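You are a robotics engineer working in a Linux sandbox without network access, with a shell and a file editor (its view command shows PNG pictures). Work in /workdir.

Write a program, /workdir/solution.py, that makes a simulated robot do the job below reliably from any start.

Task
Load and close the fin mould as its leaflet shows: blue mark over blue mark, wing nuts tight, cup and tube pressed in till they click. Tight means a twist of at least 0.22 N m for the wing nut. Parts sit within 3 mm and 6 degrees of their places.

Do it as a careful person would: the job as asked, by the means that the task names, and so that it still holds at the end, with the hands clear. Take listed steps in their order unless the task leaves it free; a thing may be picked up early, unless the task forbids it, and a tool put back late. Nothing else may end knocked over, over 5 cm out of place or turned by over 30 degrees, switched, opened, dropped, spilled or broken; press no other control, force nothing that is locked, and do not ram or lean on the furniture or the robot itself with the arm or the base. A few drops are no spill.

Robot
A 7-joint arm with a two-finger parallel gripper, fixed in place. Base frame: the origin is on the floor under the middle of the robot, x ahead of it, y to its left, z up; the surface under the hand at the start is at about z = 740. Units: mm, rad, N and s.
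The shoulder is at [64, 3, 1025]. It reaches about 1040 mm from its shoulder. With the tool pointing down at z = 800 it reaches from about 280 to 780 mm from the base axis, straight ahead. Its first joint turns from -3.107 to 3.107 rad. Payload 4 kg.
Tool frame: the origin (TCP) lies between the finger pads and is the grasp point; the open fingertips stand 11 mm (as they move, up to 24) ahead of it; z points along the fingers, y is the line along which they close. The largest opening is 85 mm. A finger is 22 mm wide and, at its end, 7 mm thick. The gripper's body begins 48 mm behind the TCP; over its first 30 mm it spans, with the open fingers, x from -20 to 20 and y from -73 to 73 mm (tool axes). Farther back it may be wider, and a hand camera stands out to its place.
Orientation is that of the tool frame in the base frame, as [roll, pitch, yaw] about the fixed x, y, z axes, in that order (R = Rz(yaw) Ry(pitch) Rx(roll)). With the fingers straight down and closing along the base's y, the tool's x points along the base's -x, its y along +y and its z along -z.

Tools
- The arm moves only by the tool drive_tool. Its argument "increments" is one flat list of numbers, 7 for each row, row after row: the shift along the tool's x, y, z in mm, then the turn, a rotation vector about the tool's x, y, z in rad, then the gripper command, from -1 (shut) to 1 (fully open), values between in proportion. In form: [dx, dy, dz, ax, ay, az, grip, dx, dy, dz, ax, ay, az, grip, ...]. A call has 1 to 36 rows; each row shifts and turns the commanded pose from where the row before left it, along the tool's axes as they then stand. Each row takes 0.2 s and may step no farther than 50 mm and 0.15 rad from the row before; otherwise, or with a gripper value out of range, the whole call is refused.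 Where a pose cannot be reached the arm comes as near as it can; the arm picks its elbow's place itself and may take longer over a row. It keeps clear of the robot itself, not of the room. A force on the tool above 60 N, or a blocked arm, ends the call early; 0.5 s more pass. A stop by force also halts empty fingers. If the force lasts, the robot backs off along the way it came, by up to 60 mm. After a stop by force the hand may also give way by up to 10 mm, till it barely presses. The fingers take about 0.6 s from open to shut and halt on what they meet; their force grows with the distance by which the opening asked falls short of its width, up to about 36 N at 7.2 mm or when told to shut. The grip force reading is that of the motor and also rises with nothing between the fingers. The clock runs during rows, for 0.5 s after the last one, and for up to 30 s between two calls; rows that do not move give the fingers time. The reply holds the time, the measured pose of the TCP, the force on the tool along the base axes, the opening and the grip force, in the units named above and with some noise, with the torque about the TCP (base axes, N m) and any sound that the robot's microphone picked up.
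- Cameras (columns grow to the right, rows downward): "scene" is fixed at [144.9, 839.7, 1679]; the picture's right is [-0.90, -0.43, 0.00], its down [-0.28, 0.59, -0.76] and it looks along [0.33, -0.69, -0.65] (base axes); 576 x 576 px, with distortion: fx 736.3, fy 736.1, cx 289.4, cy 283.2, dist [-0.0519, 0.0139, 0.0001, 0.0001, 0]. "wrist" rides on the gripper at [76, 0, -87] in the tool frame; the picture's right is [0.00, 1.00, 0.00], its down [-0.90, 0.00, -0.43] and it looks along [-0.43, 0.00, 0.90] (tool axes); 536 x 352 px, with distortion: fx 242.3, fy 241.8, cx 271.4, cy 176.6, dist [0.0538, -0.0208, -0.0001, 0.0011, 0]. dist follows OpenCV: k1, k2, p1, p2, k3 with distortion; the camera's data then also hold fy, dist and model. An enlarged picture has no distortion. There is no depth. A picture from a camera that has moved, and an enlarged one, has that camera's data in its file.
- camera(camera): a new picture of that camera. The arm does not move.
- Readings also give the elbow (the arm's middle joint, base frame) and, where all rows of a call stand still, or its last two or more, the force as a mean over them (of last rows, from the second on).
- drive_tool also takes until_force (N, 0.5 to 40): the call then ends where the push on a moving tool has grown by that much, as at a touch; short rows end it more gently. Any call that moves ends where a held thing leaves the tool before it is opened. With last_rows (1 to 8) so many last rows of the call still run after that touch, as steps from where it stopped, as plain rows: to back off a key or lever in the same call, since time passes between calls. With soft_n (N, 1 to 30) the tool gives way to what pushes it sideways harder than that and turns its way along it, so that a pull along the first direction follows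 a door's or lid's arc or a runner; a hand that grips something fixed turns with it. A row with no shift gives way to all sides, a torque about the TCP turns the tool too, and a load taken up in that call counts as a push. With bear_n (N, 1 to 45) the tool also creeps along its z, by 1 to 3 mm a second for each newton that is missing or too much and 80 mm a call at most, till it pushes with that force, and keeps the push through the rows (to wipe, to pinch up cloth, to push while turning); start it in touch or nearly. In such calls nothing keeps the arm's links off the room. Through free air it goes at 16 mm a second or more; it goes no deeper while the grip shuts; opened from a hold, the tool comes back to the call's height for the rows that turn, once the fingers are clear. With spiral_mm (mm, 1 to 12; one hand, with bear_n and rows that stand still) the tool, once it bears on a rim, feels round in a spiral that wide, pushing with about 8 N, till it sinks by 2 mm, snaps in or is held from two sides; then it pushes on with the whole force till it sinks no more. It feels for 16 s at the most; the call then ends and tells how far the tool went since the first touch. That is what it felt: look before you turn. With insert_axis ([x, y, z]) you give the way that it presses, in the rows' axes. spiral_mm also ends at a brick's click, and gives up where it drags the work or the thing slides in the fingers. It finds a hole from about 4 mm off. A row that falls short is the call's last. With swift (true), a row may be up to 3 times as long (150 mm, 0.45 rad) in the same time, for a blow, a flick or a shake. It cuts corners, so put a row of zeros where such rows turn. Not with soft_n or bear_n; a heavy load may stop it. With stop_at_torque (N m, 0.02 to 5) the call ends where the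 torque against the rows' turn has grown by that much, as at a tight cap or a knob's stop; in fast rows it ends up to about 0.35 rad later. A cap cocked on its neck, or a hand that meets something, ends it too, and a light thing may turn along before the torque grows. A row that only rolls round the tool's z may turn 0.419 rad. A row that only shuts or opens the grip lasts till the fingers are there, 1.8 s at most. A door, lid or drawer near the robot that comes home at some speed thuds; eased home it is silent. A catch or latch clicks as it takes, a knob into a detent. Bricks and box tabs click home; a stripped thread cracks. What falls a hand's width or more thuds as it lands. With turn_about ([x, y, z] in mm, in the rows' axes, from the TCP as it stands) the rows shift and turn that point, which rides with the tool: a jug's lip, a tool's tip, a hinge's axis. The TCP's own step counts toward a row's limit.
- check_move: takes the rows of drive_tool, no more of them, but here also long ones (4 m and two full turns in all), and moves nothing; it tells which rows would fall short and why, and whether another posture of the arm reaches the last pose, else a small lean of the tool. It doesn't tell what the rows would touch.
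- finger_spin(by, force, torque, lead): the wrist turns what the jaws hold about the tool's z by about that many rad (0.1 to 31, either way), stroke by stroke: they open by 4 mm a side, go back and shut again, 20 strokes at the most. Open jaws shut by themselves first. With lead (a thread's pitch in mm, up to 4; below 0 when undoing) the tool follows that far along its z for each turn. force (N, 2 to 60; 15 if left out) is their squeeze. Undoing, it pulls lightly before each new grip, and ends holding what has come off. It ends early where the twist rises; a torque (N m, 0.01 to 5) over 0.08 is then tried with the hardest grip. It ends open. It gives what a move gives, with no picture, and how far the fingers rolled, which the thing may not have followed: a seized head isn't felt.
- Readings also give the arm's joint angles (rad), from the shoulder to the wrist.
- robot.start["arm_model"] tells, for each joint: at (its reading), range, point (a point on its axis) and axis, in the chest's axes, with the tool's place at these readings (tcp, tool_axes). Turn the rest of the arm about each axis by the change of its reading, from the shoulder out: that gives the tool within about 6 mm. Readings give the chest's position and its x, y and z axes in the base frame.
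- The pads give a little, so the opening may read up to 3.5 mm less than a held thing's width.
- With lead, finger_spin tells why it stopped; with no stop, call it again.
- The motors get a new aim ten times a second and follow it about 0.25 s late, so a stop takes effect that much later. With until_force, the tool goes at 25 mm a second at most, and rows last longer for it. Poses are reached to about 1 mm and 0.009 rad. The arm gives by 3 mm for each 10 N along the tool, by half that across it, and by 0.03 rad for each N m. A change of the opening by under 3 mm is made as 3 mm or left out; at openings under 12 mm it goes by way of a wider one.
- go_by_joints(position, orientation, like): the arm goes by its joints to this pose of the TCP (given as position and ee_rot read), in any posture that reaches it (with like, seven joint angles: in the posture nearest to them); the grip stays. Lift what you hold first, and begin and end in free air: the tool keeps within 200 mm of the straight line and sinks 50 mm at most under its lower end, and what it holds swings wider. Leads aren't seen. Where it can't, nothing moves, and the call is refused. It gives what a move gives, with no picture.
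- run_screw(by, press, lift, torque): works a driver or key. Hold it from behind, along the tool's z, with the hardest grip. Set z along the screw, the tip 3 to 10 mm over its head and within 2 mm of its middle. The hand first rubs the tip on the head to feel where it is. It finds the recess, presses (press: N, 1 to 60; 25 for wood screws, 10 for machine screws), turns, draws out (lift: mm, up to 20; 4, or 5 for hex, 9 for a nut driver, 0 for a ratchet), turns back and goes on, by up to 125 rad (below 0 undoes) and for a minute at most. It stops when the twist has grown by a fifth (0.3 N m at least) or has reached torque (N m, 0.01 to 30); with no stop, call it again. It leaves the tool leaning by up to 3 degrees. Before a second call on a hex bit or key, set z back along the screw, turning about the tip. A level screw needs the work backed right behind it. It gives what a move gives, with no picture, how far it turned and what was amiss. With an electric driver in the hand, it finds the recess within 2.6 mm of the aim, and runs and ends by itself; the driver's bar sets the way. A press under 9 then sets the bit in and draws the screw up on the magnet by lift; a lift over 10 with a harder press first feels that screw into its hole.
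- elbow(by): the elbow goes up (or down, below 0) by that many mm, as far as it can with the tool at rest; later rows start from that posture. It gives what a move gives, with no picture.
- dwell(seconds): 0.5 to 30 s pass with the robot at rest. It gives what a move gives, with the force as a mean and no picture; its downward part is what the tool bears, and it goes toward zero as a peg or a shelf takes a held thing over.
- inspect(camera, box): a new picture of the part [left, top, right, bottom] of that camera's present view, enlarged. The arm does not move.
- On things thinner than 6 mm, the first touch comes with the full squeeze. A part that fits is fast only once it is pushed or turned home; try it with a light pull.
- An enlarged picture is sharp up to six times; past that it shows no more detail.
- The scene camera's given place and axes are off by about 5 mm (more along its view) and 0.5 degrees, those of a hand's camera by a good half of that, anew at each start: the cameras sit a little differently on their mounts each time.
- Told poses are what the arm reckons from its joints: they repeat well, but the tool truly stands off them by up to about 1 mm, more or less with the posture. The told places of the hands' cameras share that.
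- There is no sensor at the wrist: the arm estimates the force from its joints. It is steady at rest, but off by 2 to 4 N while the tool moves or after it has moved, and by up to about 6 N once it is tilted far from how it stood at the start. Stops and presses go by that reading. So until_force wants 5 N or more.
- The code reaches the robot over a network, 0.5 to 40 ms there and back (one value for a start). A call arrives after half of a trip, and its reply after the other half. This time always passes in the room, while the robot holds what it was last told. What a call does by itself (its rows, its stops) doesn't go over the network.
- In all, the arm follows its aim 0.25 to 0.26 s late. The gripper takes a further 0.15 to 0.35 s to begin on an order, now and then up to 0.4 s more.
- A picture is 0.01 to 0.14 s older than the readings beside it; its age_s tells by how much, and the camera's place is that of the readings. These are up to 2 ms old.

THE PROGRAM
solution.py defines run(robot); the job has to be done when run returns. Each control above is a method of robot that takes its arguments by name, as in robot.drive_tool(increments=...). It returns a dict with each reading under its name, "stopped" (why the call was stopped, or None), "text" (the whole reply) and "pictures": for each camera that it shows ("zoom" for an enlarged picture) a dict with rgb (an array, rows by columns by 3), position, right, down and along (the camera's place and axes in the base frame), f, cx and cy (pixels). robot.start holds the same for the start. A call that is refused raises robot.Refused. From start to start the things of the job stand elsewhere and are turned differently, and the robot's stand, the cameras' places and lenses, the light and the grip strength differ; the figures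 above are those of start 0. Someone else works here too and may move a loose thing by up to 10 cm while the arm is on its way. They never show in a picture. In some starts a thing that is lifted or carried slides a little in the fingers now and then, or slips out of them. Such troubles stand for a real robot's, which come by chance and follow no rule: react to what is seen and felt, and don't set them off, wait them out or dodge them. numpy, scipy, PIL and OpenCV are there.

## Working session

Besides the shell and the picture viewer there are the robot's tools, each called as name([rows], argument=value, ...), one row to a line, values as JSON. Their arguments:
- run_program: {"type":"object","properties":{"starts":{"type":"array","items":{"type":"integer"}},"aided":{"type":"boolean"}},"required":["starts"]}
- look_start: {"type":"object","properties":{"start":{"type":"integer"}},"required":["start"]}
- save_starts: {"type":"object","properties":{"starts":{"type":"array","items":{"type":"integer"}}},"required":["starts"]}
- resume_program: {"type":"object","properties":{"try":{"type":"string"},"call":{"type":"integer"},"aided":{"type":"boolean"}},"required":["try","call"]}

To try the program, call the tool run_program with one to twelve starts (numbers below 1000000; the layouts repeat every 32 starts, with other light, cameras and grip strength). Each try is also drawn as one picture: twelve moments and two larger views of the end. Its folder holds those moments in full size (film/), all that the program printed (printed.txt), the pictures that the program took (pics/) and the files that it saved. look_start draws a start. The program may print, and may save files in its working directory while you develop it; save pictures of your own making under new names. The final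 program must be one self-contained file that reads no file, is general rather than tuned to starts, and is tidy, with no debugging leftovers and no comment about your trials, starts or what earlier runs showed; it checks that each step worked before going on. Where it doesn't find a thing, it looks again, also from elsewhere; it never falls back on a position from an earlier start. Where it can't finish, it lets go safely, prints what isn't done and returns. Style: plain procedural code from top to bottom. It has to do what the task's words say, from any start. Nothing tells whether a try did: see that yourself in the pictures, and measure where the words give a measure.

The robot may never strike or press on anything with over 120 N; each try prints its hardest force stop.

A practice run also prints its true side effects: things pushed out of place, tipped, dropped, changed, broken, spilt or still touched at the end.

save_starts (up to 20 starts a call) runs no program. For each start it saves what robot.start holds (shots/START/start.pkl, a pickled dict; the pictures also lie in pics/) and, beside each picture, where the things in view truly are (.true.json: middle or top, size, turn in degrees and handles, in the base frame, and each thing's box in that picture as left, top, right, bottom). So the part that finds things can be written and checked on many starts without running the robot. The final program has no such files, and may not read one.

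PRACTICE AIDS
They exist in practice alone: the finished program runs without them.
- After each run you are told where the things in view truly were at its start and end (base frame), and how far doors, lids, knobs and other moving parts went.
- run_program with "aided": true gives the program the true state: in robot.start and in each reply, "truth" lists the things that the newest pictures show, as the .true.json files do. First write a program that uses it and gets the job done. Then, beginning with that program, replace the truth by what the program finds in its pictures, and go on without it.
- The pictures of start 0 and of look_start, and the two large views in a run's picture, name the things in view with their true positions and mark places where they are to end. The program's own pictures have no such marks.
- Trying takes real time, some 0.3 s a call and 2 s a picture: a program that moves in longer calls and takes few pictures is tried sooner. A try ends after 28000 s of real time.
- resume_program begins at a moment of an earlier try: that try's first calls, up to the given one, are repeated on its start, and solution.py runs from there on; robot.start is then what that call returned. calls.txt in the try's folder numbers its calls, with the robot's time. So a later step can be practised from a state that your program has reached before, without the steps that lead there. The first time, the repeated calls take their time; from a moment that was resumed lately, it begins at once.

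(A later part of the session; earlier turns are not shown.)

```bash
cd /workdir && ls && wc -l src/*.py && cat build.sh && cat src/a_head.py src/d_world.py
```

```text
__pycache__
build.sh
dev
mont.py
pics
runs
shots
solution.py
src
start0
tr.sh
v
  120 src/a_head.py
  105 src/b_shapes.py
  179 src/c_fit.py
  239 src/d_world.py
  390 src/e_arm.py
  202 src/f_look.py
  442 src/g_job.py
 1677 total
#!/bin/bash
# ./build.sh            -> solution.py from src/*.py
# ./build.sh dev/x.py   -> the same with dev files appended
cd /workdir && cat src/*.py "$@" > solution.py && python3 -m py_compile solution.py && wc -l solution.py
"""Load and close the fin mould: dowels, bushes, core, top, wing nuts, cup, tube.

Lengths are in mm, angles in rad. A pose is a 4 x 4 matrix in the base frame.
A part's own frame has its origin under its foot and z upward as it sits in the mould.
"""
from functools import lru_cache
from itertools import product

import cv2
import numpy as np
from scipy.spatial import ConvexHull
from scipy.spatial.transform import Rotation

BENCH = 740.0
UP = np.array([0.0, 0.0, 1.0])


class Bag:
    """A plain record."""

    def __init__(self, **fields):
        vars(self).update(fields)


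class Trouble(Exception):
    """A step did not work; it may be tried again."""


arm = Bag()      # the robot, its last reading, the grip command and what it holds
lens = Bag()     # the correction of the hand camera's mount and focal length
world = Bag()    # the mould, the parts that sit in it and the loose things


# ---------------------------------------------------------------- geometry

def pose(place=(0, 0, 0), turn=(0, 0, 0)):
    T = np.eye(4)
    T[:3, :3] = cv2.Rodrigues(np.array(turn, float))[0]
    T[:3, 3] = place
    return T


def spin(angle):
    return pose(turn=(0, 0, angle))


def lean(angle):
    return pose(turn=(0, angle, 0))


def about(point, T):
    """The motion T, made about the given point."""
    return pose(point) @ T @ pose(-np.asarray(point, float))


def apply(T, points):
    """Points moved by one pose, or by each of a stack of poses."""
    points = np.asarray(points, float)
    moved = points @ np.swapaxes(T[..., :3, :3], -1, -2)
    return moved + (T[..., None, :3, 3] if points.ndim > 1 else T[..., :3, 3])


def inv(T):
    return np.linalg.inv(T)


def turn_of(T):
    return Rotation.from_matrix(T[:3, :3]).as_rotvec()


def bearing(v):
    return np.arctan2(v[..., 1], v[..., 0])


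def wrap(angle):
    return (angle + np.pi) % (2 * np.pi) - np.pi


def norm(v):
    return np.linalg.norm(v, axis=-1)


def unit(v):
    return v / np.maximum(norm(v), 1e-9)[..., None]


def round_about(count):
    return np.arange(count) * 2 * np.pi / count


def circle(radius, z, x=0.0, y=0.0):
    a = round_about(32)
    return np.stack([x + radius * np.cos(a), y + radius * np.sin(a), np.full(32, float(z))], 1)


def lathe(*profile, x=0.0, y=0.0):
    return np.vstack([circle(radius, z, x, y) for radius, z in profile])


def block(xs, ys, zs):
    return np.array(list(product(xs, ys, zs)), float)


def level(outline, z):
    return np.array([(x, y, z) for x, y in outline], float)


def rectangle(xs, ys, z):
    return level([(xs[i], ys[j]) for i, j in ((0, 0), (1, 0), (1, 1), (0, 1))], z)


def along(corners, spacing):
    """Evenly spaced points on a closed polygon, and its direction at each."""
    sides = np.roll(corners, -1, 0) - corners
    ends = np.cumsum(norm(sides))
    count = max(20, int(ends[-1] / spacing))
    s = (np.arange(count) + 0.5) * ends[-1] / count
    i = np.searchsorted(ends, s)
    way = unit(sides[i])
    return corners[i] + sides[i] - way * (ends[i] - s)[:, None], way


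# ---------------------------------------------------------------- what stands where

MAP_CORNER, MAP_SIZE = np.array([50, -750]), np.array([1100, 1500])


def mould_kind():
    return 'closed' if any(step.kind == 'top' for step in world.done) else 'base'


def seated():
    """The parts that sit in the mould, each as (shape, pose)."""
    return [(SHAPES[step.kind], world.mould @ step.seat) for step in world.done if step.kind != 'top']


def scenery(skip=None):
    """Everything known but the one thing to skip, each as (shape, pose)."""
    body = SHAPES['closed' if mould_kind() == 'closed' else 'hollow']
    mould = [] if world.mould is None else [(body, world.mould), *seated()]
    return world.leaflet + mould + world.obstacles + [(SHAPES[t.kind], t.T) for t in world.loose if t is not skip]


def around(T, form, skip=None):
    """The known things near enough to hide a part of this one, but for the leaflet, which is known only roughly."""
    middle = apply(T, form.middle)
    return [(other, at) for other, at in scenery(skip)[len(world.leaflet):]
            if norm(apply(at, other.middle) - middle) < other.radius + form.radius + 40]


def height_map(things):
    """The height of the highest thing over each square millimetre of the bench."""
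    heights = np.full(MAP_SIZE, BENCH, np.float32)
    for form, T in things:
        for solid, planes in zip(form.solids, form.planes):
            corners = apply(T, solid)
            outline = cv2.convexHull((corners[:, :2] - MAP_CORNER).round().astype(np.int32))[:, 0]
            low = np.clip(outline.min(0), 0, MAP_SIZE - 1)
            inside = np.zeros(np.clip(outline.max(0) + 1, low + 1, MAP_SIZE) - low, np.uint8)
            cv2.fillConvexPoly(inside, np.ascontiguousarray((outline - low)[:, ::-1], np.int32), 1)
            cells = np.argwhere(inside) + low
            roofs = planes @ inv(T)
            roofs = roofs[roofs[:, 2] > 0.2]
            z = -((cells + MAP_CORNER) @ roofs[:, :2].T + roofs[:, 3]) / roofs[:, 2]
            z = np.clip(z.min(1), corners[:, 2].min(), corners[:, 2].max())
            heights[tuple(cells.T)] = np.maximum(heights[tuple(cells.T)], z)
    return heights


def widened(heights, margin):
    return cv2.dilate(heights, cv2.getStructuringElement(cv2.MORPH_ELLIPSE, (2 * margin + 1,) * 2))


def height_at(heights, points):
    cells = np.clip((points[..., :2] - MAP_CORNER + 0.5).astype(int), 0, MAP_SIZE - 1)
    return heights[cells[..., 0], cells[..., 1]]


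def headroom(heights, poses, points):
    """For each pose, how far the points that ride on it could sink before they meet something."""
    batches = (apply(some, points) for some in np.array_split(poses, len(poses) * len(points) // 100000 + 1))
    return np.concatenate([(placed[..., 2] - height_at(heights, placed)).min(-1) for placed in batches])


# ---------------------------------------------------------------- finding things

def turns(count, tilt=np.eye(4), full=2 * np.pi):
    return [spin(full * i / count) @ tilt for i in range(count)]


def flips(*angles):
    return [spin(angle + half) for angle in angles for half in (0, np.pi)]


def tipped(count, *tilts, full=2 * np.pi):
    return [way for tilt in tilts for way in turns(count, lean(tilt), full)]


def propped(*angles):
    """The ways of a flat part that rests with one side on something."""
    tilts = [pose(turn=side * np.array(turn)) for side in (-1, 1)
             for turn in ((0.15, 0, 0), (0.35, 0, 0), (0, 0.1, 0), (0, 0.22, 0))]
    return [flip @ tilt for flip in flips(*angles) for tilt in tilts]


def looks(count, colour, areas, anchor, least, *rests):
    """count: how many the job has. colour, areas (square mm), anchor: the patch that gives one away, and where on
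    it that lies. least: the quality that a true fit has. rests: groups of ways that it rests, the usual one first.
    """
    return Bag(count=count, colour=colour, areas=areas, anchor=anchor, least=least, rests=rests)


SQUARE = (-0.05, 0, 0.05)
NUT_ON_SIDE = pose(turn=(2.06, 0, 0))
LOOKS = {
    'base': looks(1, 'blue', (150, 800), (-45, -46.5, FACE), 0.55, flips(*SQUARE)),
    'closed': looks(1, 'blue', (150, 800), (-45, -46.5, LID), 0.55, flips(*SQUARE)),
    'top': looks(1, 'blue', (150, 800), (-45, -46.5, 18), 0.58, flips(*SQUARE), propped(*SQUARE)),
    'core': looks(1, 'green', (3000, 9000), (37, 5, 17), 0.58, flips(*np.linspace(-0.25, 0, 6)),
                  propped(-0.2, -0.12, -0.04)),
    'cup': looks(1, 'red', (400, 2200), (0, 0, 22), 0.6, tipped(24, 1.35, 1.57, 1.8), turns(1), tipped(1, np.pi),
                 tipped(16, 0.65, 1, 2.4)),
    'tube': looks(1, 'grey', (40, 1100), (0, 0, 38), 0.5, turns(1), tipped(36, np.pi / 2),
                  tipped(18, 0.3, 0.65, 1.1, 2.05)),
    'nut': looks(2, 'grey', (90, 1000), (0, 0, 7), 0.42, turns(12, full=np.pi), turns(24, NUT_ON_SIDE),
                 tipped(18, 0.82) + tipped(9, np.pi, full=np.pi),
                 [turn @ pose(turn=(tilt, 0, 0)) for turn in turns(16) for tilt in (0.5, 1.1, 1.6, 2.6)]),
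    'bush': looks(2, 'brass', (25, 420), (0, 0, 15), 0.52, turns(1), tipped(12, np.pi / 2, full=np.pi),
                  tipped(12, 0.7)),
    'dowel': looks(2, 'grey', (14, 420), (0, 0, 35), 0.44, turns(1), tipped(18, np.pi / 2, full=np.pi),
                   tipped(14, 0.5, 1.1)),
}


def colour_mask(view, colour):
    if not view.masks:
        logs = np.log(cv2.GaussianBlur(view.rgb.astype(np.float32), (0, 0), 0.8) + 8)
        a, b = logs[..., 0] - logs[..., 1], logs[..., 1] - logs[..., 2]
        ground = cv2.medianBlur(np.clip(128 + 100 * (a + b), 0, 255).astype(np.uint8), 81) / 100 - 1.28
        pale = (abs(a) < 0.1) & (abs(b) < 0.14)
        view.masks.update(blue=(a < -0.3) & (b < -0.33), green=(a < -0.07) & (b > 0.13),
                          red=(a > 0.62) & (b < a - 0.45), brass=(b > 0.42) & (b > a + 0.3),
                          pale=pale, grey=pale & (abs(a + b - ground) > 0.11))
    return cv2.morphologyEx(view.masks[colour].astype(np.uint8), cv2.MORPH_OPEN, np.ones((2, 2), np.uint8))


def patches(views, colour, smallest, largest):
    """Patches of a colour on the bench; those seen most steeply come first."""
    found = []
    for view in views:
        for contour in cv2.findContours(colour_mask(view, colour), cv2.RETR_EXTERNAL, cv2.CHAIN_APPROX_NONE)[0]:
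            outline = cast(view, contour[:, 0], BENCH)
            moments = cv2.moments(cv2.convexHull(outline[:, :2].astype(np.float32)))
            if smallest < moments['m00'] < largest:
                place = np.array([moments['m10'] / moments['m00'], moments['m01'] / moments['m00'], BENCH])
                found.append(Bag(view=view, outline=outline, place=place, pixel=project(view, place),
                                 way=np.arctan2(2 * moments['mu11'], moments['mu20'] - moments['mu02']) / 2))
    return sorted(found, key=lambda patch: norm(patch.place - patch.view.told[:3, 3]))


def filling(kind, T, views):
    """How much more of its colour the pictures show inside the thing's outline than just outside."""
    shares = []
    for view in views:
        pixels = project(view, apply(T, SHAPES[kind].corners))
        if within(view, pixels).all():
            outline = along(cv2.convexHull(pixels.astype(np.float32))[:, 0], 2)[0]
            rings = outline.mean(0) + np.multiply.outer((0.3, 0.6, 1.6), outline - outline.mean(0))
            shares.append(sample(colour_mask(view, LOOKS[kind].colour), rings).mean(1) @ (0.5, 0.5, -1))
    return np.mean(shares or [0])


def find_leaflet(views):
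    """The leaflet, as a wedge that leans back from the first long sharp border of its white."""
    points = np.zeros((0, 3))
    for patch in patches(views, 'pale', 3000, np.inf):
        sharp = norm(sample(edge_field(patch.view, 1.5), project(patch.view, patch.outline)[None])[0]) > 0.6
        points = np.vstack([points, patch.outline[sharp]])
    points = points[(points[:, 0] > 550) & (abs(points[:, 1] - 50) < 400)]
    lines = []
    for angle in np.arange(-0.6, 0.6, 0.015):
        local = apply(spin(-angle), points)
        for offset in np.unique(local[:, 0] // 4) * 4:
            run = np.unique(local[abs(local[:, 0] - offset) < 4, 1] // 5) * 5
            if len(run) >= 16:
                run = max((run[(run >= first) & (run < first + 430)] for first in run), key=len)
                lines.append(Bag(length=len(run), angle=angle, offset=offset, ends=np.percentile(run, (2, 98))))
    if not lines:
        return []
    longest = max(lines, key=lambda line: line.length)
    foot = min((line for line in lines if line.angle == longest.angle and line.length > 0.6 * longest.length),
               key=lambda line: line.offset)
    spare = max(15, 435 - np.ptp(foot.ends))
    wedge = [(x, y, z) for x, z in ((0, 0), (0, 8), (125, 270), (200, 0)) for y in foot.ends + (-spare, spare)]
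    return [(shape([np.array(wedge)]), spin(foot.angle) @ pose((foot.offset, 0, BENCH)))]


def rested(form, turn, floor):
    """The shape, turned so, with its lowest point on that floor."""
    return pose((0, 0, floor - apply(turn, form.corners)[:, 2].min())) @ turn


def upright(T):
    return T[2, 2] > 0.999


def best_fit(kind, guesses, views, reach, step, screens=(), slack=0.0):
    """The best of the guesses, fitted to the pictures, and its quality."""
    form = SHAPES[kind]
    middle = apply(guesses[0], form.middle)
    views = [v for v in views if within(v, project(v, middle), -0.5 * form.radius * pixels_per_mm(v, middle))]
    corners = apply(guesses[0], form.corners)
    views.sort(key=lambda view: norm(middle - view.told[:3, 3]) - 500 * within(view, project(view, corners)).mean())
    pair = views[:1] + [view for view in views if norm(view.told[:3, 3] - views[0].told[:3, 3]) > 20][:1]
    fits = []
    for T in slide_search(form, guesses, pair, reach, step, screens)[:6 if kind == 'cup' else 3]:
        plumb = upright(T) and not (kind in ('core', 'top') and slack > 2)
        leeway = (3, 3, slack, 0, 0, 0.1) if plumb else (3, 3, 2 + slack, 0.1, 0.1, 0.1)
        windows = (6, 4, 2, 1.2, 0.8) if form.radius > 50 else (2.5, 1.5, 1, 0.6)
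        T = refine(form, T, views, leeway, windows, screens)
        sunk = max(0, BENCH - 2 - apply(T, form.corners)[:, 2].min()) if world.first_views or not upright(T) else 0
        fits.append((quality(form, T, views, screens) - 0.05 * sunk, T))
    return max(fits, key=lambda fit: fit[0])


def covered(patch, flat_too):
    """Whether a known thing explains the patch. Large flat ones may be left out, since parts can lie on them."""
    things = [(Bag(planes=[planes for solid, planes in zip(form.solids, form.planes)
                           if flat_too or np.ptp(solid, axis=0).max() < 60]), T) for form, T in scenery()]
    return hidden(camera_of(patch.view)[:3, 3], patch.place[None], things + world.leaflet)[0]


def floors_under(patch, heights, height):
    """The levels on which a thing may rest whose point, so high over them, shows in the patch."""
    levels = BENCH + np.array([0, 12, 17.5, FLOOR, FACE, LID])[:, None]
    spots = cast(patch.view, patch.pixel, levels + height)
    near = height_at(heights, spots[:, None] + block((-4, 4), (-4, 4), [0]))
    return {BENCH, *levels[(abs(near - levels) < 2).any(1), 0]}


def search(kind, views, ways, floor=None, slack=0.0):
    """(quality, pose, patch) of all that may be such a thing on that floor, or else on whatever is under it."""
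    sort, form = LOOKS[kind], SHAPES[kind]
    anchor = sort.anchor if upright(ways[0]) or form.radius > 50 else form.middle
    reach, step = (21, 3) if form.radius > 50 else (7.5, 1.5)
    heights = height_map(scenery())
    found, tried = [], []
    for patch in patches(views, sort.colour, *sort.areas):
        if covered(patch, floor == BENCH):
            continue
        rests = [rested(form, spin(patch.way) @ way, 0) for way in ways]
        for level in [floor] if floor else floors_under(patch, heights, apply(rests[0], anchor)[2]):
            points = [apply(T, anchor) for T in rests]
            spots = [cast(patch.view, patch.pixel, level + point[2]) for point in points]
            if spots[0][0] > 260 and all(norm(spots[0] - other) > 5 for other in tried):
                tried.append(spots[0])
                guesses = [pose(spot - point) @ T for spot, point, T in zip(spots, points, rests)]
                found.append((*best_fit(kind, guesses, views, reach, step, around(guesses[0], form), slack), patch))
    return [fit for fit in found if fit[0] > 0.25]
```

```bash
cd /workdir && cat src/f_look.py
```

```text
# ---------------------------------------------------------------- looking

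def photo(box, with_load=True):
    picture = arm.robot.inspect(camera='wrist', box=[float(edge) for edge in box])['pictures']['zoom']
    held = [(SHAPES[arm.held.kind], arm.tool @ arm.held.T)] if arm.held and with_load else []
    return make_view(picture, arm.tool, arm.width, held)


def look(point, radius, with_load=True):
    """An enlarged picture of what lies within the radius of the point."""
    seen = apply(inv(arm.tool @ lens.nominal @ lens.mount), point)
    depth = max(seen[2], 40)
    half = lens.size / 2 * np.clip(2 * radius * lens.f / depth / lens.size[1], 1 / 6, 1)
    middle = np.clip(lens.centre + lens.f * seen[:2] / depth, half, lens.size - half)
    return photo([*(middle - half), *(middle + half)], with_load)


def look_twice(point, radius, distance):
    """Pictures of the point from two sides."""
    set_opening(85)
    views = []
    for side in (-55, 55):
        travel(vantage(point, (side, -20, distance), views))
        views.append(look(point, radius))
    return views


def scan():
    """Overlapping pictures of the whole bench; each scan looks from other places than the one before."""
    world.scans += 1
    heading, x = ((np.pi / 2, 550), (-np.pi / 2, 535), (np.pi / 2, 510))[(world.scans - 1) % 3]
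    jaws(85)
    rows = np.linspace(-460, 460, 9)
    views = []
    for y in rows[::-1] if arm.tool[1, 3] > 0 else rows:
        travel(pose((x - 30 * (abs(y) > 400), y, BENCH + 250)) @ spin(heading) @ DOWN)
        for left in (0, 0.245, 0.49):
            views.append(photo(np.array([left, 0.05, left + 0.51, 0.56]) * np.tile(lens.size, 2)))
    return views


def fit_mould(views, screens=()):
    """Fit the mould's pose anew, since it slides easily; tell whether the pictures bear it out."""
    form, screens = SHAPES[mould_kind()], [*screens, *seated()]
    guesses = [world.mould @ spin(angle) for angle in (0, -0.02, 0.02, -0.04, 0.04)]
    T = slide_search(form, guesses, views, 7.5, 1.5, screens)[0]
    T = refine(form, T, views, (2, 2, 0, 0, 0, 0.02), screens=screens)
    good = quality(form, T, views, screens) > 0.42
    if good:
        world.mould = T
    return good


def find_mould(views):
    if world.mould is not None and fit_mould(views):
        return
    world.mould = None
    sort = LOOKS[mould_kind()]
    fits = search(mould_kind(), views, sort.rests[0], BENCH, 5)
    score, T, _ = max(fits, key=lambda fit: fit[0], default=(0, None, None))
    if score < sort.least:
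        raise Trouble('the mould is not to be seen')
    world.mould = raised(T, BENCH - T[2, 3])


def calibrate(views):
    """Fit the camera's mount to pictures of the mould from several sides and heights."""
    middle = world.mould[:3, 3]
    heading = bearing(middle - arm.shoulder)
    views = list(views)
    for angle, end in ((2.2, -1), (0.8, 1), (-0.8, -1), (-2.2, 1)):
        point = apply(world.mould, (70 * end, 0, FACE))
        travel(raised(pose(point), 70) @ spin(heading + angle) @ DOWN)
        views += [look(point, 50), look(middle, 110)]
    for windows in ((8, 6, 4, 3, 2), (1.5, 1, 0.7)):
        world.mould = refine(SHAPES['base'], world.mould, views, (5, 5, 0, 0, 0, 0.05), windows, calibrate=True)
    if quality(SHAPES['base'], world.mould, views) < 0.55:
        raise Trouble('the camera does not agree with the mould')


def usual_floor(kind):
    return BENCH + 10 * (kind == 'tube')


def middle_of(thing):
    return apply(thing.T, SHAPES[thing.kind].middle)


def doubts(thing):
    """How often a thing at this spot has turned out not to be there."""
    return sum(norm(middle_of(thing) - spot) < 12 for spot in world.mirages)


def recheck(thing, views, reach, slack=0.0):
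    """Fit a loose thing to fresh pictures; it may have been moved."""
    form = SHAPES[thing.kind]
    middle, screens = middle_of(thing), around(thing.T, form, thing)
    angles = np.linspace(-0.5, 0.5, 7) if reach > 2 and (thing.kind == 'nut' or not upright(thing.T)) else [0]
    levels = slack * (np.arange(-3, 4) if len(angles) == 1 else np.arange(-1, 2))
    guesses = [raised(about(middle, spin(angle)) @ thing.T, z) for angle in angles for z in np.unique(levels)]
    _, T = best_fit(thing.kind, guesses, views, reach, 0.75, screens, slack)
    colourless = form.radius < 50 and not upright(T) and filling(thing.kind, T, views) < 0.2
    if min(quality(form, T, [view], screens) for view in views) < LOOKS[thing.kind].least - 0.08 + 0.12 * colourless:
        world.mirages.append(middle)
        raise Trouble(f'the {thing.kind} is not where it was')
    thing.T = T


def examine(thing):
    """Measure a thing from two sides unless it stands as it was laid out; give the pictures."""
    radius = SHAPES[thing.kind].radius
    if upright(thing.T) and not thing.moved:
        return []
    views = look_twice(middle_of(thing), radius + 14, 175 + radius / 2)
    recheck(thing, views, 6, 3)
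    return views


def borne_out(thing):
    try:
        examine(thing)
    except Trouble:
        return False
    return True


def novelty(kind, T, patch, views):
    """How much better these pictures show the thing than the first ones, in which it may be a stain or clutter."""
    spots = (patch.outline + patch.place) / 2
    stains = [sample(colour_mask(view, LOOKS[kind].colour), project(view, spots)[None]).mean()
              for view in world.first_views if within(view, project(view, spots)).all()]
    before = max(filling(kind, T, world.first_views), np.mean(stains or [0]))
    return 0.5 * (filling(kind, T, views) - before) - 0.7 * max(0, quality(SHAPES[kind], T, world.first_views))


def collect(kind, views):
    """Note the things of this kind that are still missing.

    After the first survey they may have fallen anywhere. Then what was not there at first, and lies near the
    last mishap, is the more likely.
    """
    sort, form = LOOKS[kind], SHAPES[kind]
    missing = sort.count - sum(thing.kind == kind for thing in world.loose + world.done)
    if missing < 1:
        return
    fits = [(0.1, *fit) for fit in search(kind, views, sort.rests[0], usual_floor(kind))]
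    for ways in sort.rests if world.first_views else ():
        leaning = ways is sort.rests[-1] and form.radius < 50
        fits += [(-0.1 * leaning, *fit) for fit in search(kind, views, ways, slack=1)]
    heights = height_map(scenery())
    ranked = []
    for bonus, score, T, patch in fits:
        thing = Bag(kind=kind, T=T, moved=bool(world.first_views))
        odds = bonus - 0.2 * doubts(thing)
        if world.first_views:
            score += max(novelty(kind, T, patch, views), 0 if bonus > 0 else -1)
            odds -= 0.0004 * norm(middle_of(thing) - world.mishap)
        buried = height_at(heights, middle_of(thing)) > middle_of(thing)[2] + 5
        if score > sort.least and not buried:
            ranked.append((score + odds, thing))
    tried = []
    for _, thing in sorted(ranked, key=lambda fit: -fit[0]):
        apart = all(norm(middle_of(other) - middle_of(thing)) > 10 for other in world.loose + tried)
        if missing and apart and len(tried) < 5:
            tried.append(thing)
            if not world.first_views or borne_out(thing):
                world.loose.append(thing)
                missing -= 1


def find_block(views):
    """The drilled block is found by the tube that stands in it."""
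    for thing in list(world.loose):
        if thing.kind == 'tube' and upright(thing.T) and abs(thing.T[2, 3] - usual_floor('tube')) < 2:
            guesses = [raised(thing.T, -10) @ turn @ pose((-18, 0, 0)) for turn in turns(90)]
            score, T = best_fit('block', guesses, views, 3, 3)
            if score > 0.35:
                world.loose.append(Bag(kind='block', T=T))


def survey():
    """Look over the whole bench and note afresh where everything is."""
    views = scan()
    world.leaflet = find_leaflet(views)
    known, world.loose = world.loose, []
    find_mould(views)
    if not world.first_views:
        collect('top', views)
        calibrate(views)
        world.loose = []
    for thing in known:
        screens = around(thing.T, SHAPES[thing.kind])
        score, thing.T = best_fit(thing.kind, [thing.T], views, 3, 1.5, screens)
        if score > (LOOKS[thing.kind].least - 0.05 if thing.kind in LOOKS else 0.3) and not doubts(thing):
            world.loose.append(thing)
    for kind in ('top', 'core', 'cup', 'tube', 'nut', 'bush', 'dowel'):
        collect(kind, views)
        if kind == 'tube' and all(thing.kind != 'block' for thing in world.loose):
            find_block(views)
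    world.first_views = world.first_views or views
```

```bash
cd /workdir && cat src/g_job.py
```

```text
# ---------------------------------------------------------------- taking and putting down

def fit_load(form, T, view, lifted, scale=1):
    """The quality and the pose of the part in the fingers; scale widens the search.

    One picture leaves the distance open, so the smallest slide that explains it is taken:
    a lifted part slides down more readily than across, and it swings about the pads.
    """
    closing = arm.tool[:3, 1]
    across = unit(np.cross(closing, UP))
    axes = np.array([across, closing, np.cross(closing, across)])
    slides = block(np.arange(-5, 5.1, 1), np.arange(-1.5, 1.6, 0.5), np.arange(-6, 9.1, 0.75) if lifted else [0])
    prices = abs(slides) @ (0.04, 0.03, 0.015)
    shifts = slides * (scale, 1, scale) @ axes
    pads = apply(arm.tool, (0, 0, tip(arm.width) - 6))
    fits = []
    for angle in np.arange(-12, 13) * 1.5 / max(form.radius, 35) if lifted else [0]:
        swung = about(pads, pose(turn=closing * angle * scale)) @ T
        scores = agreement(form, swung, [view], shifts, 0.5 * scale) - prices - 0.8 * abs(angle) - 0.05 * (angle != 0)
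        fits.append((scores.max(), pose(shifts[scores.argmax()]) @ swung))
    T = max(fits, key=lambda fit: fit[0])[1]
    if scale > 1:
        T = refine(form, T, [view], (3, 0.5, 3, 0.004, 0.08, 0.02), (4, 3, 2, 1.5, 1, 0.7), axes=axes)
    leeway = (0.3 + form.radius / 100, 0.5, 0.1, 0.004, 0.008 * lifted, 0.02)
    T = refine(form, T, [view], leeway, (1.5, 1, 0.7, 0.5), axes=axes)
    return quality(form, T, [view]), T


def measure_load(lifted=True):
    """See how the part sits in the fingers, starting each time from how it was gripped."""
    form = SHAPES[arm.held.kind]
    gripped, large = arm.tool @ arm.held.gripped, form.radius > 50
    view = look(apply(gripped, form.middle), min(form.radius + 10, 100), with_load=False)
    score, T = fit_load(form, gripped, view, lifted)
    if lifted and large:
        slid = fit_load(form, gripped, view, lifted, 3)
        score, T = slid if slid[0] > score + 0.02 else (score, T)
    if score < (0.55 if large else 0.3):
        raise Trouble(f'the {arm.held.kind} is not seen in the fingers')
    arm.held.T = inv(arm.tool) @ T


def take(thing, way, views):
    form = SHAPES[thing.kind]
    thing.T = way.start
    fingertips = apply(thing.T @ way.grip, (0, 0, tip(way.width)))
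    hover = apply(thing.T, form.corners)[:, 2].max() + 18 - fingertips[2]
    closing = (thing.T @ way.grip)[:3, 1]
    back = pose(hover * np.cross(closing, unit(np.cross(UP, closing))))
    set_opening(way.opening)
    travel(back @ thing.T @ way.grip)
    recheck(thing, [*views, look(middle_of(thing), min(form.radius + 14, 110))], 1.5 if views else 6)
    grip = thing.T @ way.grip
    settle(back @ grip, 1.0)
    for force in (7, 12):
        if not glide(grip, 5, until_force=force):
            break
    if arm.tool[2, 3] > grip[2, 3] + 2.5:
        for side in (-1, 1):
            fingertip = apply(arm.tool, (0, side * (arm.width / 2 + 9), tip(arm.width)))
            world.obstacles.append((shape([block((-3, 3), (-3, 3), (-20, 0))]), pose(fingertip)))
        raise Trouble(f'something is in the way of the fingers at the {thing.kind}')
    settle(grip)
    jaws(0)
    if abs(arm.width - way.width) > 3:
        jaws(way.opening)
        world.mirages.append(middle_of(thing))
        raise Trouble(f'the fingers did not close on the {thing.kind}')
    world.loose.remove(thing)
    in_hand = inv(arm.tool) @ thing.T
    aside = apply(in_hand @ way.grip, (0, 0, tip(way.width)))[1]
    in_hand = pose((0, -aside, 0)) @ in_hand
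    arm.held = Bag(kind=thing.kind, width=arm.width, home=thing.T, gripped=in_hand, T=in_hand)
    measure_load(lifted=False)
    arm.held.gripped = arm.held.T
    glide(raised(arm.tool, hover - 12))


def let_go():
    """Open the fingers a little and draw them off; give the pose in which the part was left."""
    T, arm.held = arm.tool @ arm.held.T, None
    jaws(arm.width + 8)
    glide(raised(arm.tool, 30))
    return T


def put_down(goal, spare=0):
    """Set the held part down, carrying it with this spare height; one left nearly upright stands up by itself."""
    kind = arm.held.kind
    travel(raised(goal @ inv(arm.held.T), 14 + spare), spare)
    measure_load()
    rest = goal @ inv(arm.held.T)
    settle(raised(rest, 10 + spare), 1.0)
    for force in (6, 9):
        if arm.tool[2, 3] > rest[2, 3] + 5:
            lower(arm.tool[2, 3] - rest[2, 3] + 2, force)
    T = let_go()
    if T[2, 2] > 0.65:
        T = pose((*T[:2, 3], apply(goal, SHAPES[kind].corners)[:, 2].min())) @ spin(bearing(T[:3, 0]))
    world.loose.append(Bag(kind=kind, T=T, moved=True))


def shove(thing):
    """Push a thing toward free bench with the shut fingers."""
    corners, middle = apply(thing.T, SHAPES[thing.kind].corners), middle_of(thing)
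    low, high = corners[:, 2].min(), corners[:, 2].max()
    room = room_map(thing, low + 2)
    hands = [turn @ DOWN @ lean(tilt) @ pose(-UP * tip(0)) for turn in turns(4) for tilt in (0, -0.35, 0.35)]
    starts, shifts, costs = [], [], []
    for angle in round_about(24):
        way = spin(angle)[:3, 0]
        gain = sum(np.minimum(height_at(room, corners + distance * way), 30).mean() for distance in (12, 35))
        gain -= 15 * sum(norm(place - middle) < 10 and shift @ way > 40 for place, shift in world.shoves)
        behind = -((corners - middle) @ way).min()
        for share, aside, depth, hand in product((0.5, 1), (0, -9, 9), (0.35, 0.7), hands):
            spot = (-share * behind - 14, aside, high - depth * (high - low))
            starts.append(pose(middle * (1, 1, 0)) @ spin(angle) @ pose(spot) @ hand)
            shifts.append(pose(45 * way))
            costs.append(0.03 * abs(aside) - depth - 0.15 * gain + 0.05 * max(0, 400 - middle[0] - 35 * way[0]))
    starts, shifts = np.array(starts), np.array(shifts)
    costs += pose_costs(starts, [0], danger_maps(scenery()))
    costs += sum(pose_costs(some, [0], thing.there) for some in (shifts @ starts, (shifts @ starts + starts) / 2)) / 4
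    if np.isfinite(costs.min()):
        start, shift = starts[costs.argmin()], shifts[costs.argmin()]
        world.shoves.append((middle, shift[:3, 3]))
        jaws(0)
        travel(raised(start, high - low + 8))
        settle(raised(start, high - low + 4), 1.0)
        if not lower(high - low + 4, 7):
            glide(shift @ start, 4, until_force=8)
        glide(raised(arm.tool, 40))


def fetch(step):
    """Take a part for this step, first moving it to a handier place if need be; give its goal."""
    for moves in range(4):
        things = [thing for thing in world.loose if thing.kind == step.kind]
        if not things:
            raise Trouble(f'no {step.kind} is to be seen')
        things.sort(key=lambda thing: norm(thing.T[:2, 3] - (world.mould @ step.seat)[:2, 3]))
        thing = things[0 if step.stuck else step.setbacks // 2 % len(things)]
        views = examine(thing)
        goals = world.mould @ step.seat @ np.array(turns(1 if step.kind in ('core', 'top') else 24))
        change_place = step.setbacks % 3 == 2 and not moves
        way = plan_move(thing, goals, step.kind == 'nut', 4 if change_place else -moves)
        if way.cost > 50:
            shove(thing)
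            world.obstacles = []
            raise Trouble(f'the {step.kind} cannot be gripped where it is')
        take(thing, way, views)
        if way.direct:
            return inv(world.mould) @ way.goal
        put_down(way.goal)
    raise Trouble(f'the {step.kind} does not come to lie handily')


# ---------------------------------------------------------------- the steps of the job

LEAD = 1.25 / (2 * np.pi)    # of the studs' thread, for each rad
PUSH_FITS = ('cup', 'tube')


def step_at(kind, place, z, depth):
    """depth is the way from the part's first touch down to its seat."""
    return Bag(kind=kind, seat=pose((*place, z)), depth=depth, stuck=False, setbacks=0)


def leaflet_steps():
    return ([step_at('dowel', hole, FACE - 16, 16) for hole in DOWEL_HOLES]
            + [step_at('bush', pin, FLOOR, 14) for pin in PINS]
            + [step_at('core', np.mean(PINS, 0), FLOOR, 17), step_at('top', (0, 0), FACE, 26)]
            + [step_at('nut', stud, LID, 8) for stud in STUDS]
            + [step_at('cup', CUP_HOLE, LID - 8, 8), step_at('tube', VENT, LID - 8, 8)])


def over_seat(step, height):
    """The tool pose that has the held part so high over its seat, with the least turn of the hand."""
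    goal = world.mould @ step.seat
    if step.kind not in ('core', 'top'):
        part = arm.tool @ arm.held.T
        goal[:3, :3] = (pose(turn=swing(part[:3, 2], UP)) @ part)[:3, :3]
    return raised(goal, height) @ inv(arm.held.T)


def way_left(step):
    return (arm.tool @ arm.held.T)[2, 3] - BENCH - step.seat[2, 3]


def check_mould(point, radius):
    if not fit_mould([look(point, radius)]):
        raise Trouble('the mould is not where it was')


def aim(step, ahead, aside):
    """Bring the held part just over its seat, going by pictures of both, with this offset."""
    for _ in range(3):
        measure_load()
        if step.kind != 'top':
            check_mould(apply(world.mould, step.seat[:3, 3] * (1, 1, 0) + UP * FACE), 75)
        goal = over_seat(step, step.depth + 10)
        if off_by(goal) < 2.5:
            break
        travel(goal)
    if step.kind == 'nut' and goal[2, 2] > -0.997:
        raise Trouble('the nut has turned in the fingers')
    closing = arm.tool[:3, 1]
    settle(pose(ahead * np.cross(closing, UP) + aside * closing) @ over_seat(step, step.depth + 3), 0.45)


def sink(step):
    """Lower the held part into its seat, feeling round for it from the rim; tell whether it has entered."""
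    for force in (6, 12):
        if way_left(step) > 2.2:
            lower(way_left(step) + 0.7 + 0.15 * (force - 6), force)
    if way_left(step) > 4:
        drive([STILL] * 2, bear_n=12, spiral_mm=4, insert_axis=(-arm.tool[2, :3]).tolist())
    return way_left(step) < 4


def start_thread(step):
    """Set the held nut on its stud and turn it; tell by a light pull whether the thread has caught."""
    pull = arm.reply['contact_force'][2] / 2 - 6
    lower(8, 6, 2)
    stud = (world.mould @ step.seat)[:3, 3]
    angles = np.linspace(0, arm.reply['joint angles'][6] + 2.4, 40)
    poses = [about(stud, spin(-angle)) @ raised(arm.tool, -1.8 - LEAD * angle) for angle in angles]
    drive(rows_through([arm.tool, *poses], 3), stop_at_torque=0.6)
    free = arm.tool[2, 3] + 5
    for _ in range(15):
        drive([[0, 0, -1.2, 0, 0, 0], STILL])
        if arm.reply['contact_force'][2] < pull:
            break
        if arm.tool[2, 3] > free:
            travel(about(stud, spin(angles[-1])) @ arm.tool)
            return False
    drive([[0, 0, 2, 0, 0, 0]])
    return True


def insert(step, goal):
    """Bring the held part into its seat, trying small offsets; a part that holds fast there is let go."""
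    step.stuck = arm.clicked = False
    hover = raised(world.mould @ goal, step.depth + 10) @ inv(arm.held.T)
    if step.kind == 'top':
        aside = [pose(world.mould[:3, 1] * side + UP * 25) @ hover for side in (-125, 125)]
        travel(min(aside, key=lambda T: strain(T) + norm(T[:3, 3] - arm.tool[:3, 3]) / 500))
        check_mould(world.mould[:3, 3], 200)
        hover = over_seat(step, step.depth + 10)
    travel(hover)
    for offset in ((0, 0), (0, 0), (1.5, 0), (-1.5, 0), (0, 1.2), (0, -1.2), (3, 0), (-3, 0)):
        aim(step, *offset)
        hanging = arm.reply['contact_force'][2]
        entered = start_thread(step) if step.kind == 'nut' else sink(step)
        pull = float(np.clip(10 + arm.reply['contact_force'][2] - hanging, 10, 30))
        if entered or glide(over_seat(step, step.depth + 10), 5, until_force=pull) or arm.clicked:
            let_go()
            return
    raise Trouble(f'the {step.kind} does not go in')


def find_in_seat(step):
    """The pose of the part that stands in or over this seat, or None."""
    form = SHAPES[step.kind]
    middle = apply(world.mould @ step.seat, form.middle)
    views = look_twice(middle, max(form.radius + 20, 65), 185 + form.radius / 2)
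    if not fit_mould(views, [(form, world.mould @ step.seat)]):
        raise Trouble('the mould is not where it was')
    seat = world.mould @ step.seat
    screens = around(seat, form)
    ways = turns(18, full=np.pi) if step.kind == 'nut' else turns(1)
    guesses = [raised(seat @ way, z) for way in ways for z in np.arange(0, step.depth + 1, 2)]
    windows = (3, 2, 1.2, 0.7, 0.5) if form.radius > 50 else (2, 1.2, 0.7, 0.5)
    fits = [refine(form, T, views, (1, 1, 2, 0.03, 0.03, 0.1), windows, screens)
            for T in slide_search(form, guesses, views, 1, 1, screens)[:3]]
    score, T = max(((quality(form, T, views, screens), T) for T in fits), key=lambda fit: fit[0])
    only_cavity = step.kind == 'core' and filling('core', T, views) < 0.3
    return None if only_cavity or score < LOOKS[step.kind].least - 0.08 else T


def proud(step, T):
    """By how much the part's highest side stands over its seat."""
    form = SHAPES[step.kind]
    return (apply(T, form.corners) - apply(world.mould @ step.seat, form.corners))[:, 2].max()


def press(step, T, force):
    """Push the part down: the cup in a grip from above, the others with the fingertips."""
    form = SHAPES[step.kind]
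    opening, width, depth = (46, 31.6, 14) if step.kind == 'cup' else (0, 0, 0)
    head = apply(T, form.middle * (0.6, 0, 2))
    poses = np.array([pose(head) @ turn @ DOWN @ pose((0, 0, depth - tip(width))) for turn in turns(24)])
    goal = poses[np.minimum(pose_costs(poses, [opening], danger_maps(scenery())), 100 + strain(poses)).argmin()]
    jaws(opening)
    travel(raised(goal, 25))
    settle(raised(goal, depth + 6))
    if depth:
        lower(depth + 6, 8)
        jaws(0)
    lower(arm.tool[2, 3] - goal[2, 3] + T[2, 3] - BENCH - step.seat[2, 3] + 4 + 0.3 * force, force, 2)
    if depth:
        glide(goal, 2, until_force=force)
        jaws(opening)
    glide(raised(goal, 25))


def twist_felt():
    """Turn on in small steps while the nut resists; give the twist that it bears in the end."""
    for count in range(14):
        drive([[0, 0, 0, 0, 0, 0.04], STILL, STILL])
        twist = arm.reply['ft_torque'][2]
        if twist > 0.6 or count > 5 and twist < 0.2:
            break
    return twist


def tighten(step, T):
    """Turn the nut down by half turns; tell whether it ended tight."""
    lowest = BENCH + step.seat[2, 3]
    foot = max(T[2, 3], lowest)
    centre = (world.mould @ step.seat)[:3, 3]

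    def grip_at(heading):
        return pose((*centre[:2], max(foot, lowest) + 5.5 + tip(15))) @ spin(heading) @ DOWN

    heading = min(bearing(T[:3, 0]) + np.array([0, np.pi]), key=lambda h: abs(posture(grip_at(h)).roll - 0.4))
    set_opening(56)
    travel(raised(grip_at(heading), 25))
    glide(grip_at(heading), 6)
    tight = False
    for _ in range(20):
        settle(grip_at(heading), 1.0)
        jaws(0)
        if not 12 < arm.width < 19:
            break
        while not tight and arm.reply['joint angles'][6] > -1.7:
            angle = min(arm.reply['joint angles'][6] + 1.9, 3.1)
            count = int(angle / (0.26 if foot > lowest + 1.2 else 0.13)) + 1
            before = arm.tool
            stopped = drive([[0, 0, LEAD * angle / count * (foot > lowest), 0, 0, angle / count]] * count,
                            stop_at_torque=0.4)
            foot -= LEAD * abs(turn_of(inv(before) @ arm.tool)[2])
            if not stopped:
                break
            tight = twist_felt() > 0.42
        heading = bearing(arm.tool[:3, 0]) + np.pi
        if tight:
            break
        jaws(56)
        drive([[0, 0, 0, 0, 0, -np.pi / 8]] * 8)
    jaws(56)
    glide(raised(arm.tool, 30))
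    note(arm.robot.elbow(by=300))
    return tight


def do_step(step):
    T = find_in_seat(step) if step.setbacks and not step.stuck else None
    if T is None:
        insert(step, fetch(step))
        T = find_in_seat(step)
    else:
        world.loose = [thing for thing in world.loose if norm(thing.T[:3, 3] - T[:3, 3]) > 8]
    fast = arm.clicked if step.kind in PUSH_FITS else step.kind != 'nut'
    for attempt in range(4):
        if T is None:
            raise Trouble(f'the {step.kind} is not in its seat')
        if fast and proud(step, T) < max(2, SHAPES[step.kind].radius / 30) + 0.3 * attempt:
            step.seat = step.seat @ spin(bearing((inv(world.mould) @ T)[:3, 0]) * (step.kind == 'nut'))
            world.done.append(step)
            arm.clicked = False
            return
        if step.kind == 'nut':
            fast = tighten(step, T)
        else:
            press(step, T, 38 if step.kind in PUSH_FITS else 14)
            fast = fast or arm.clicked or attempt > 1
        T = find_in_seat(step)
    if T is not None and step.kind != 'nut':
        step.stuck = True
        world.loose.append(Bag(kind=step.kind, T=T, moved=True))
    raise Trouble(f'the {step.kind} does not go home')


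# ---------------------------------------------------------------- the whole job

def begin(robot):
    arm.robot, arm.held, arm.clicked = robot, None, False
    note(robot.start)
    set_opening(arm.width)
    joints = np.array(robot.start['arm_model']['point'])
    arm.shoulder = np.array(robot.start['chest position']) + (*joints[0, :2], joints[1, 2])
    arm.upper, arm.fore = norm(joints[3] - joints[1]), norm(joints[5] - joints[3])
    arm.hand = norm(robot.start['arm_model']['tcp'] - joints[5])
    picture = robot.camera(camera='wrist')['pictures']['wrist']
    camera = np.eye(4)
    camera[:3] = np.stack([picture[key] for key in ('right', 'down', 'along', 'position')], 1)
    lens.nominal, lens.mount, lens.scale = inv(arm.tool) @ camera, np.eye(4), 1.0
    view = make_view(picture, arm.tool, arm.width)
    lens.f, lens.centre, lens.size = view.f, view.centre, view.size
    world.mould, world.mishap, world.scans, world.first_views = None, None, 0, []
    world.done, world.loose, world.leaflet, world.obstacles, world.mirages, world.shoves = [], [], [], [], [], []


def clear_hand():
    """Put back what is held and rise from the bench."""
    try:
        if arm.held:
            put_down(arm.held.home, 45)
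    except Trouble as trouble:
        print('While putting back:', trouble)
        if arm.held:
            lower(arm.tool[2, 3] - BENCH, 6)
            let_go()
    rise()


def run(robot):
    begin(robot)
    steps = leaflet_steps()
    lost = True
    while len(world.done) < len(steps) and steps[len(world.done)].setbacks < 10:
        step = steps[len(world.done)]
        try:
            if lost:
                clear_hand()
                unwind()
                survey()
                lost = False
            do_step(step)
            print(f'The {step.kind} is in place.')
        except (Trouble, robot.Refused) as trouble:
            print(f'At the {step.kind}:', trouble)
            lost, world.mishap = True, arm.tool[:3, 3]
            step.setbacks += 1
    try:
        clear_hand()
    except (Trouble, robot.Refused) as trouble:
        print('While clearing the hand:', trouble)
    left = [step.kind for step in steps[len(world.done):]]
    print('Not done: ' + ', '.join(left) if left else 'The mould is loaded and closed.')
```

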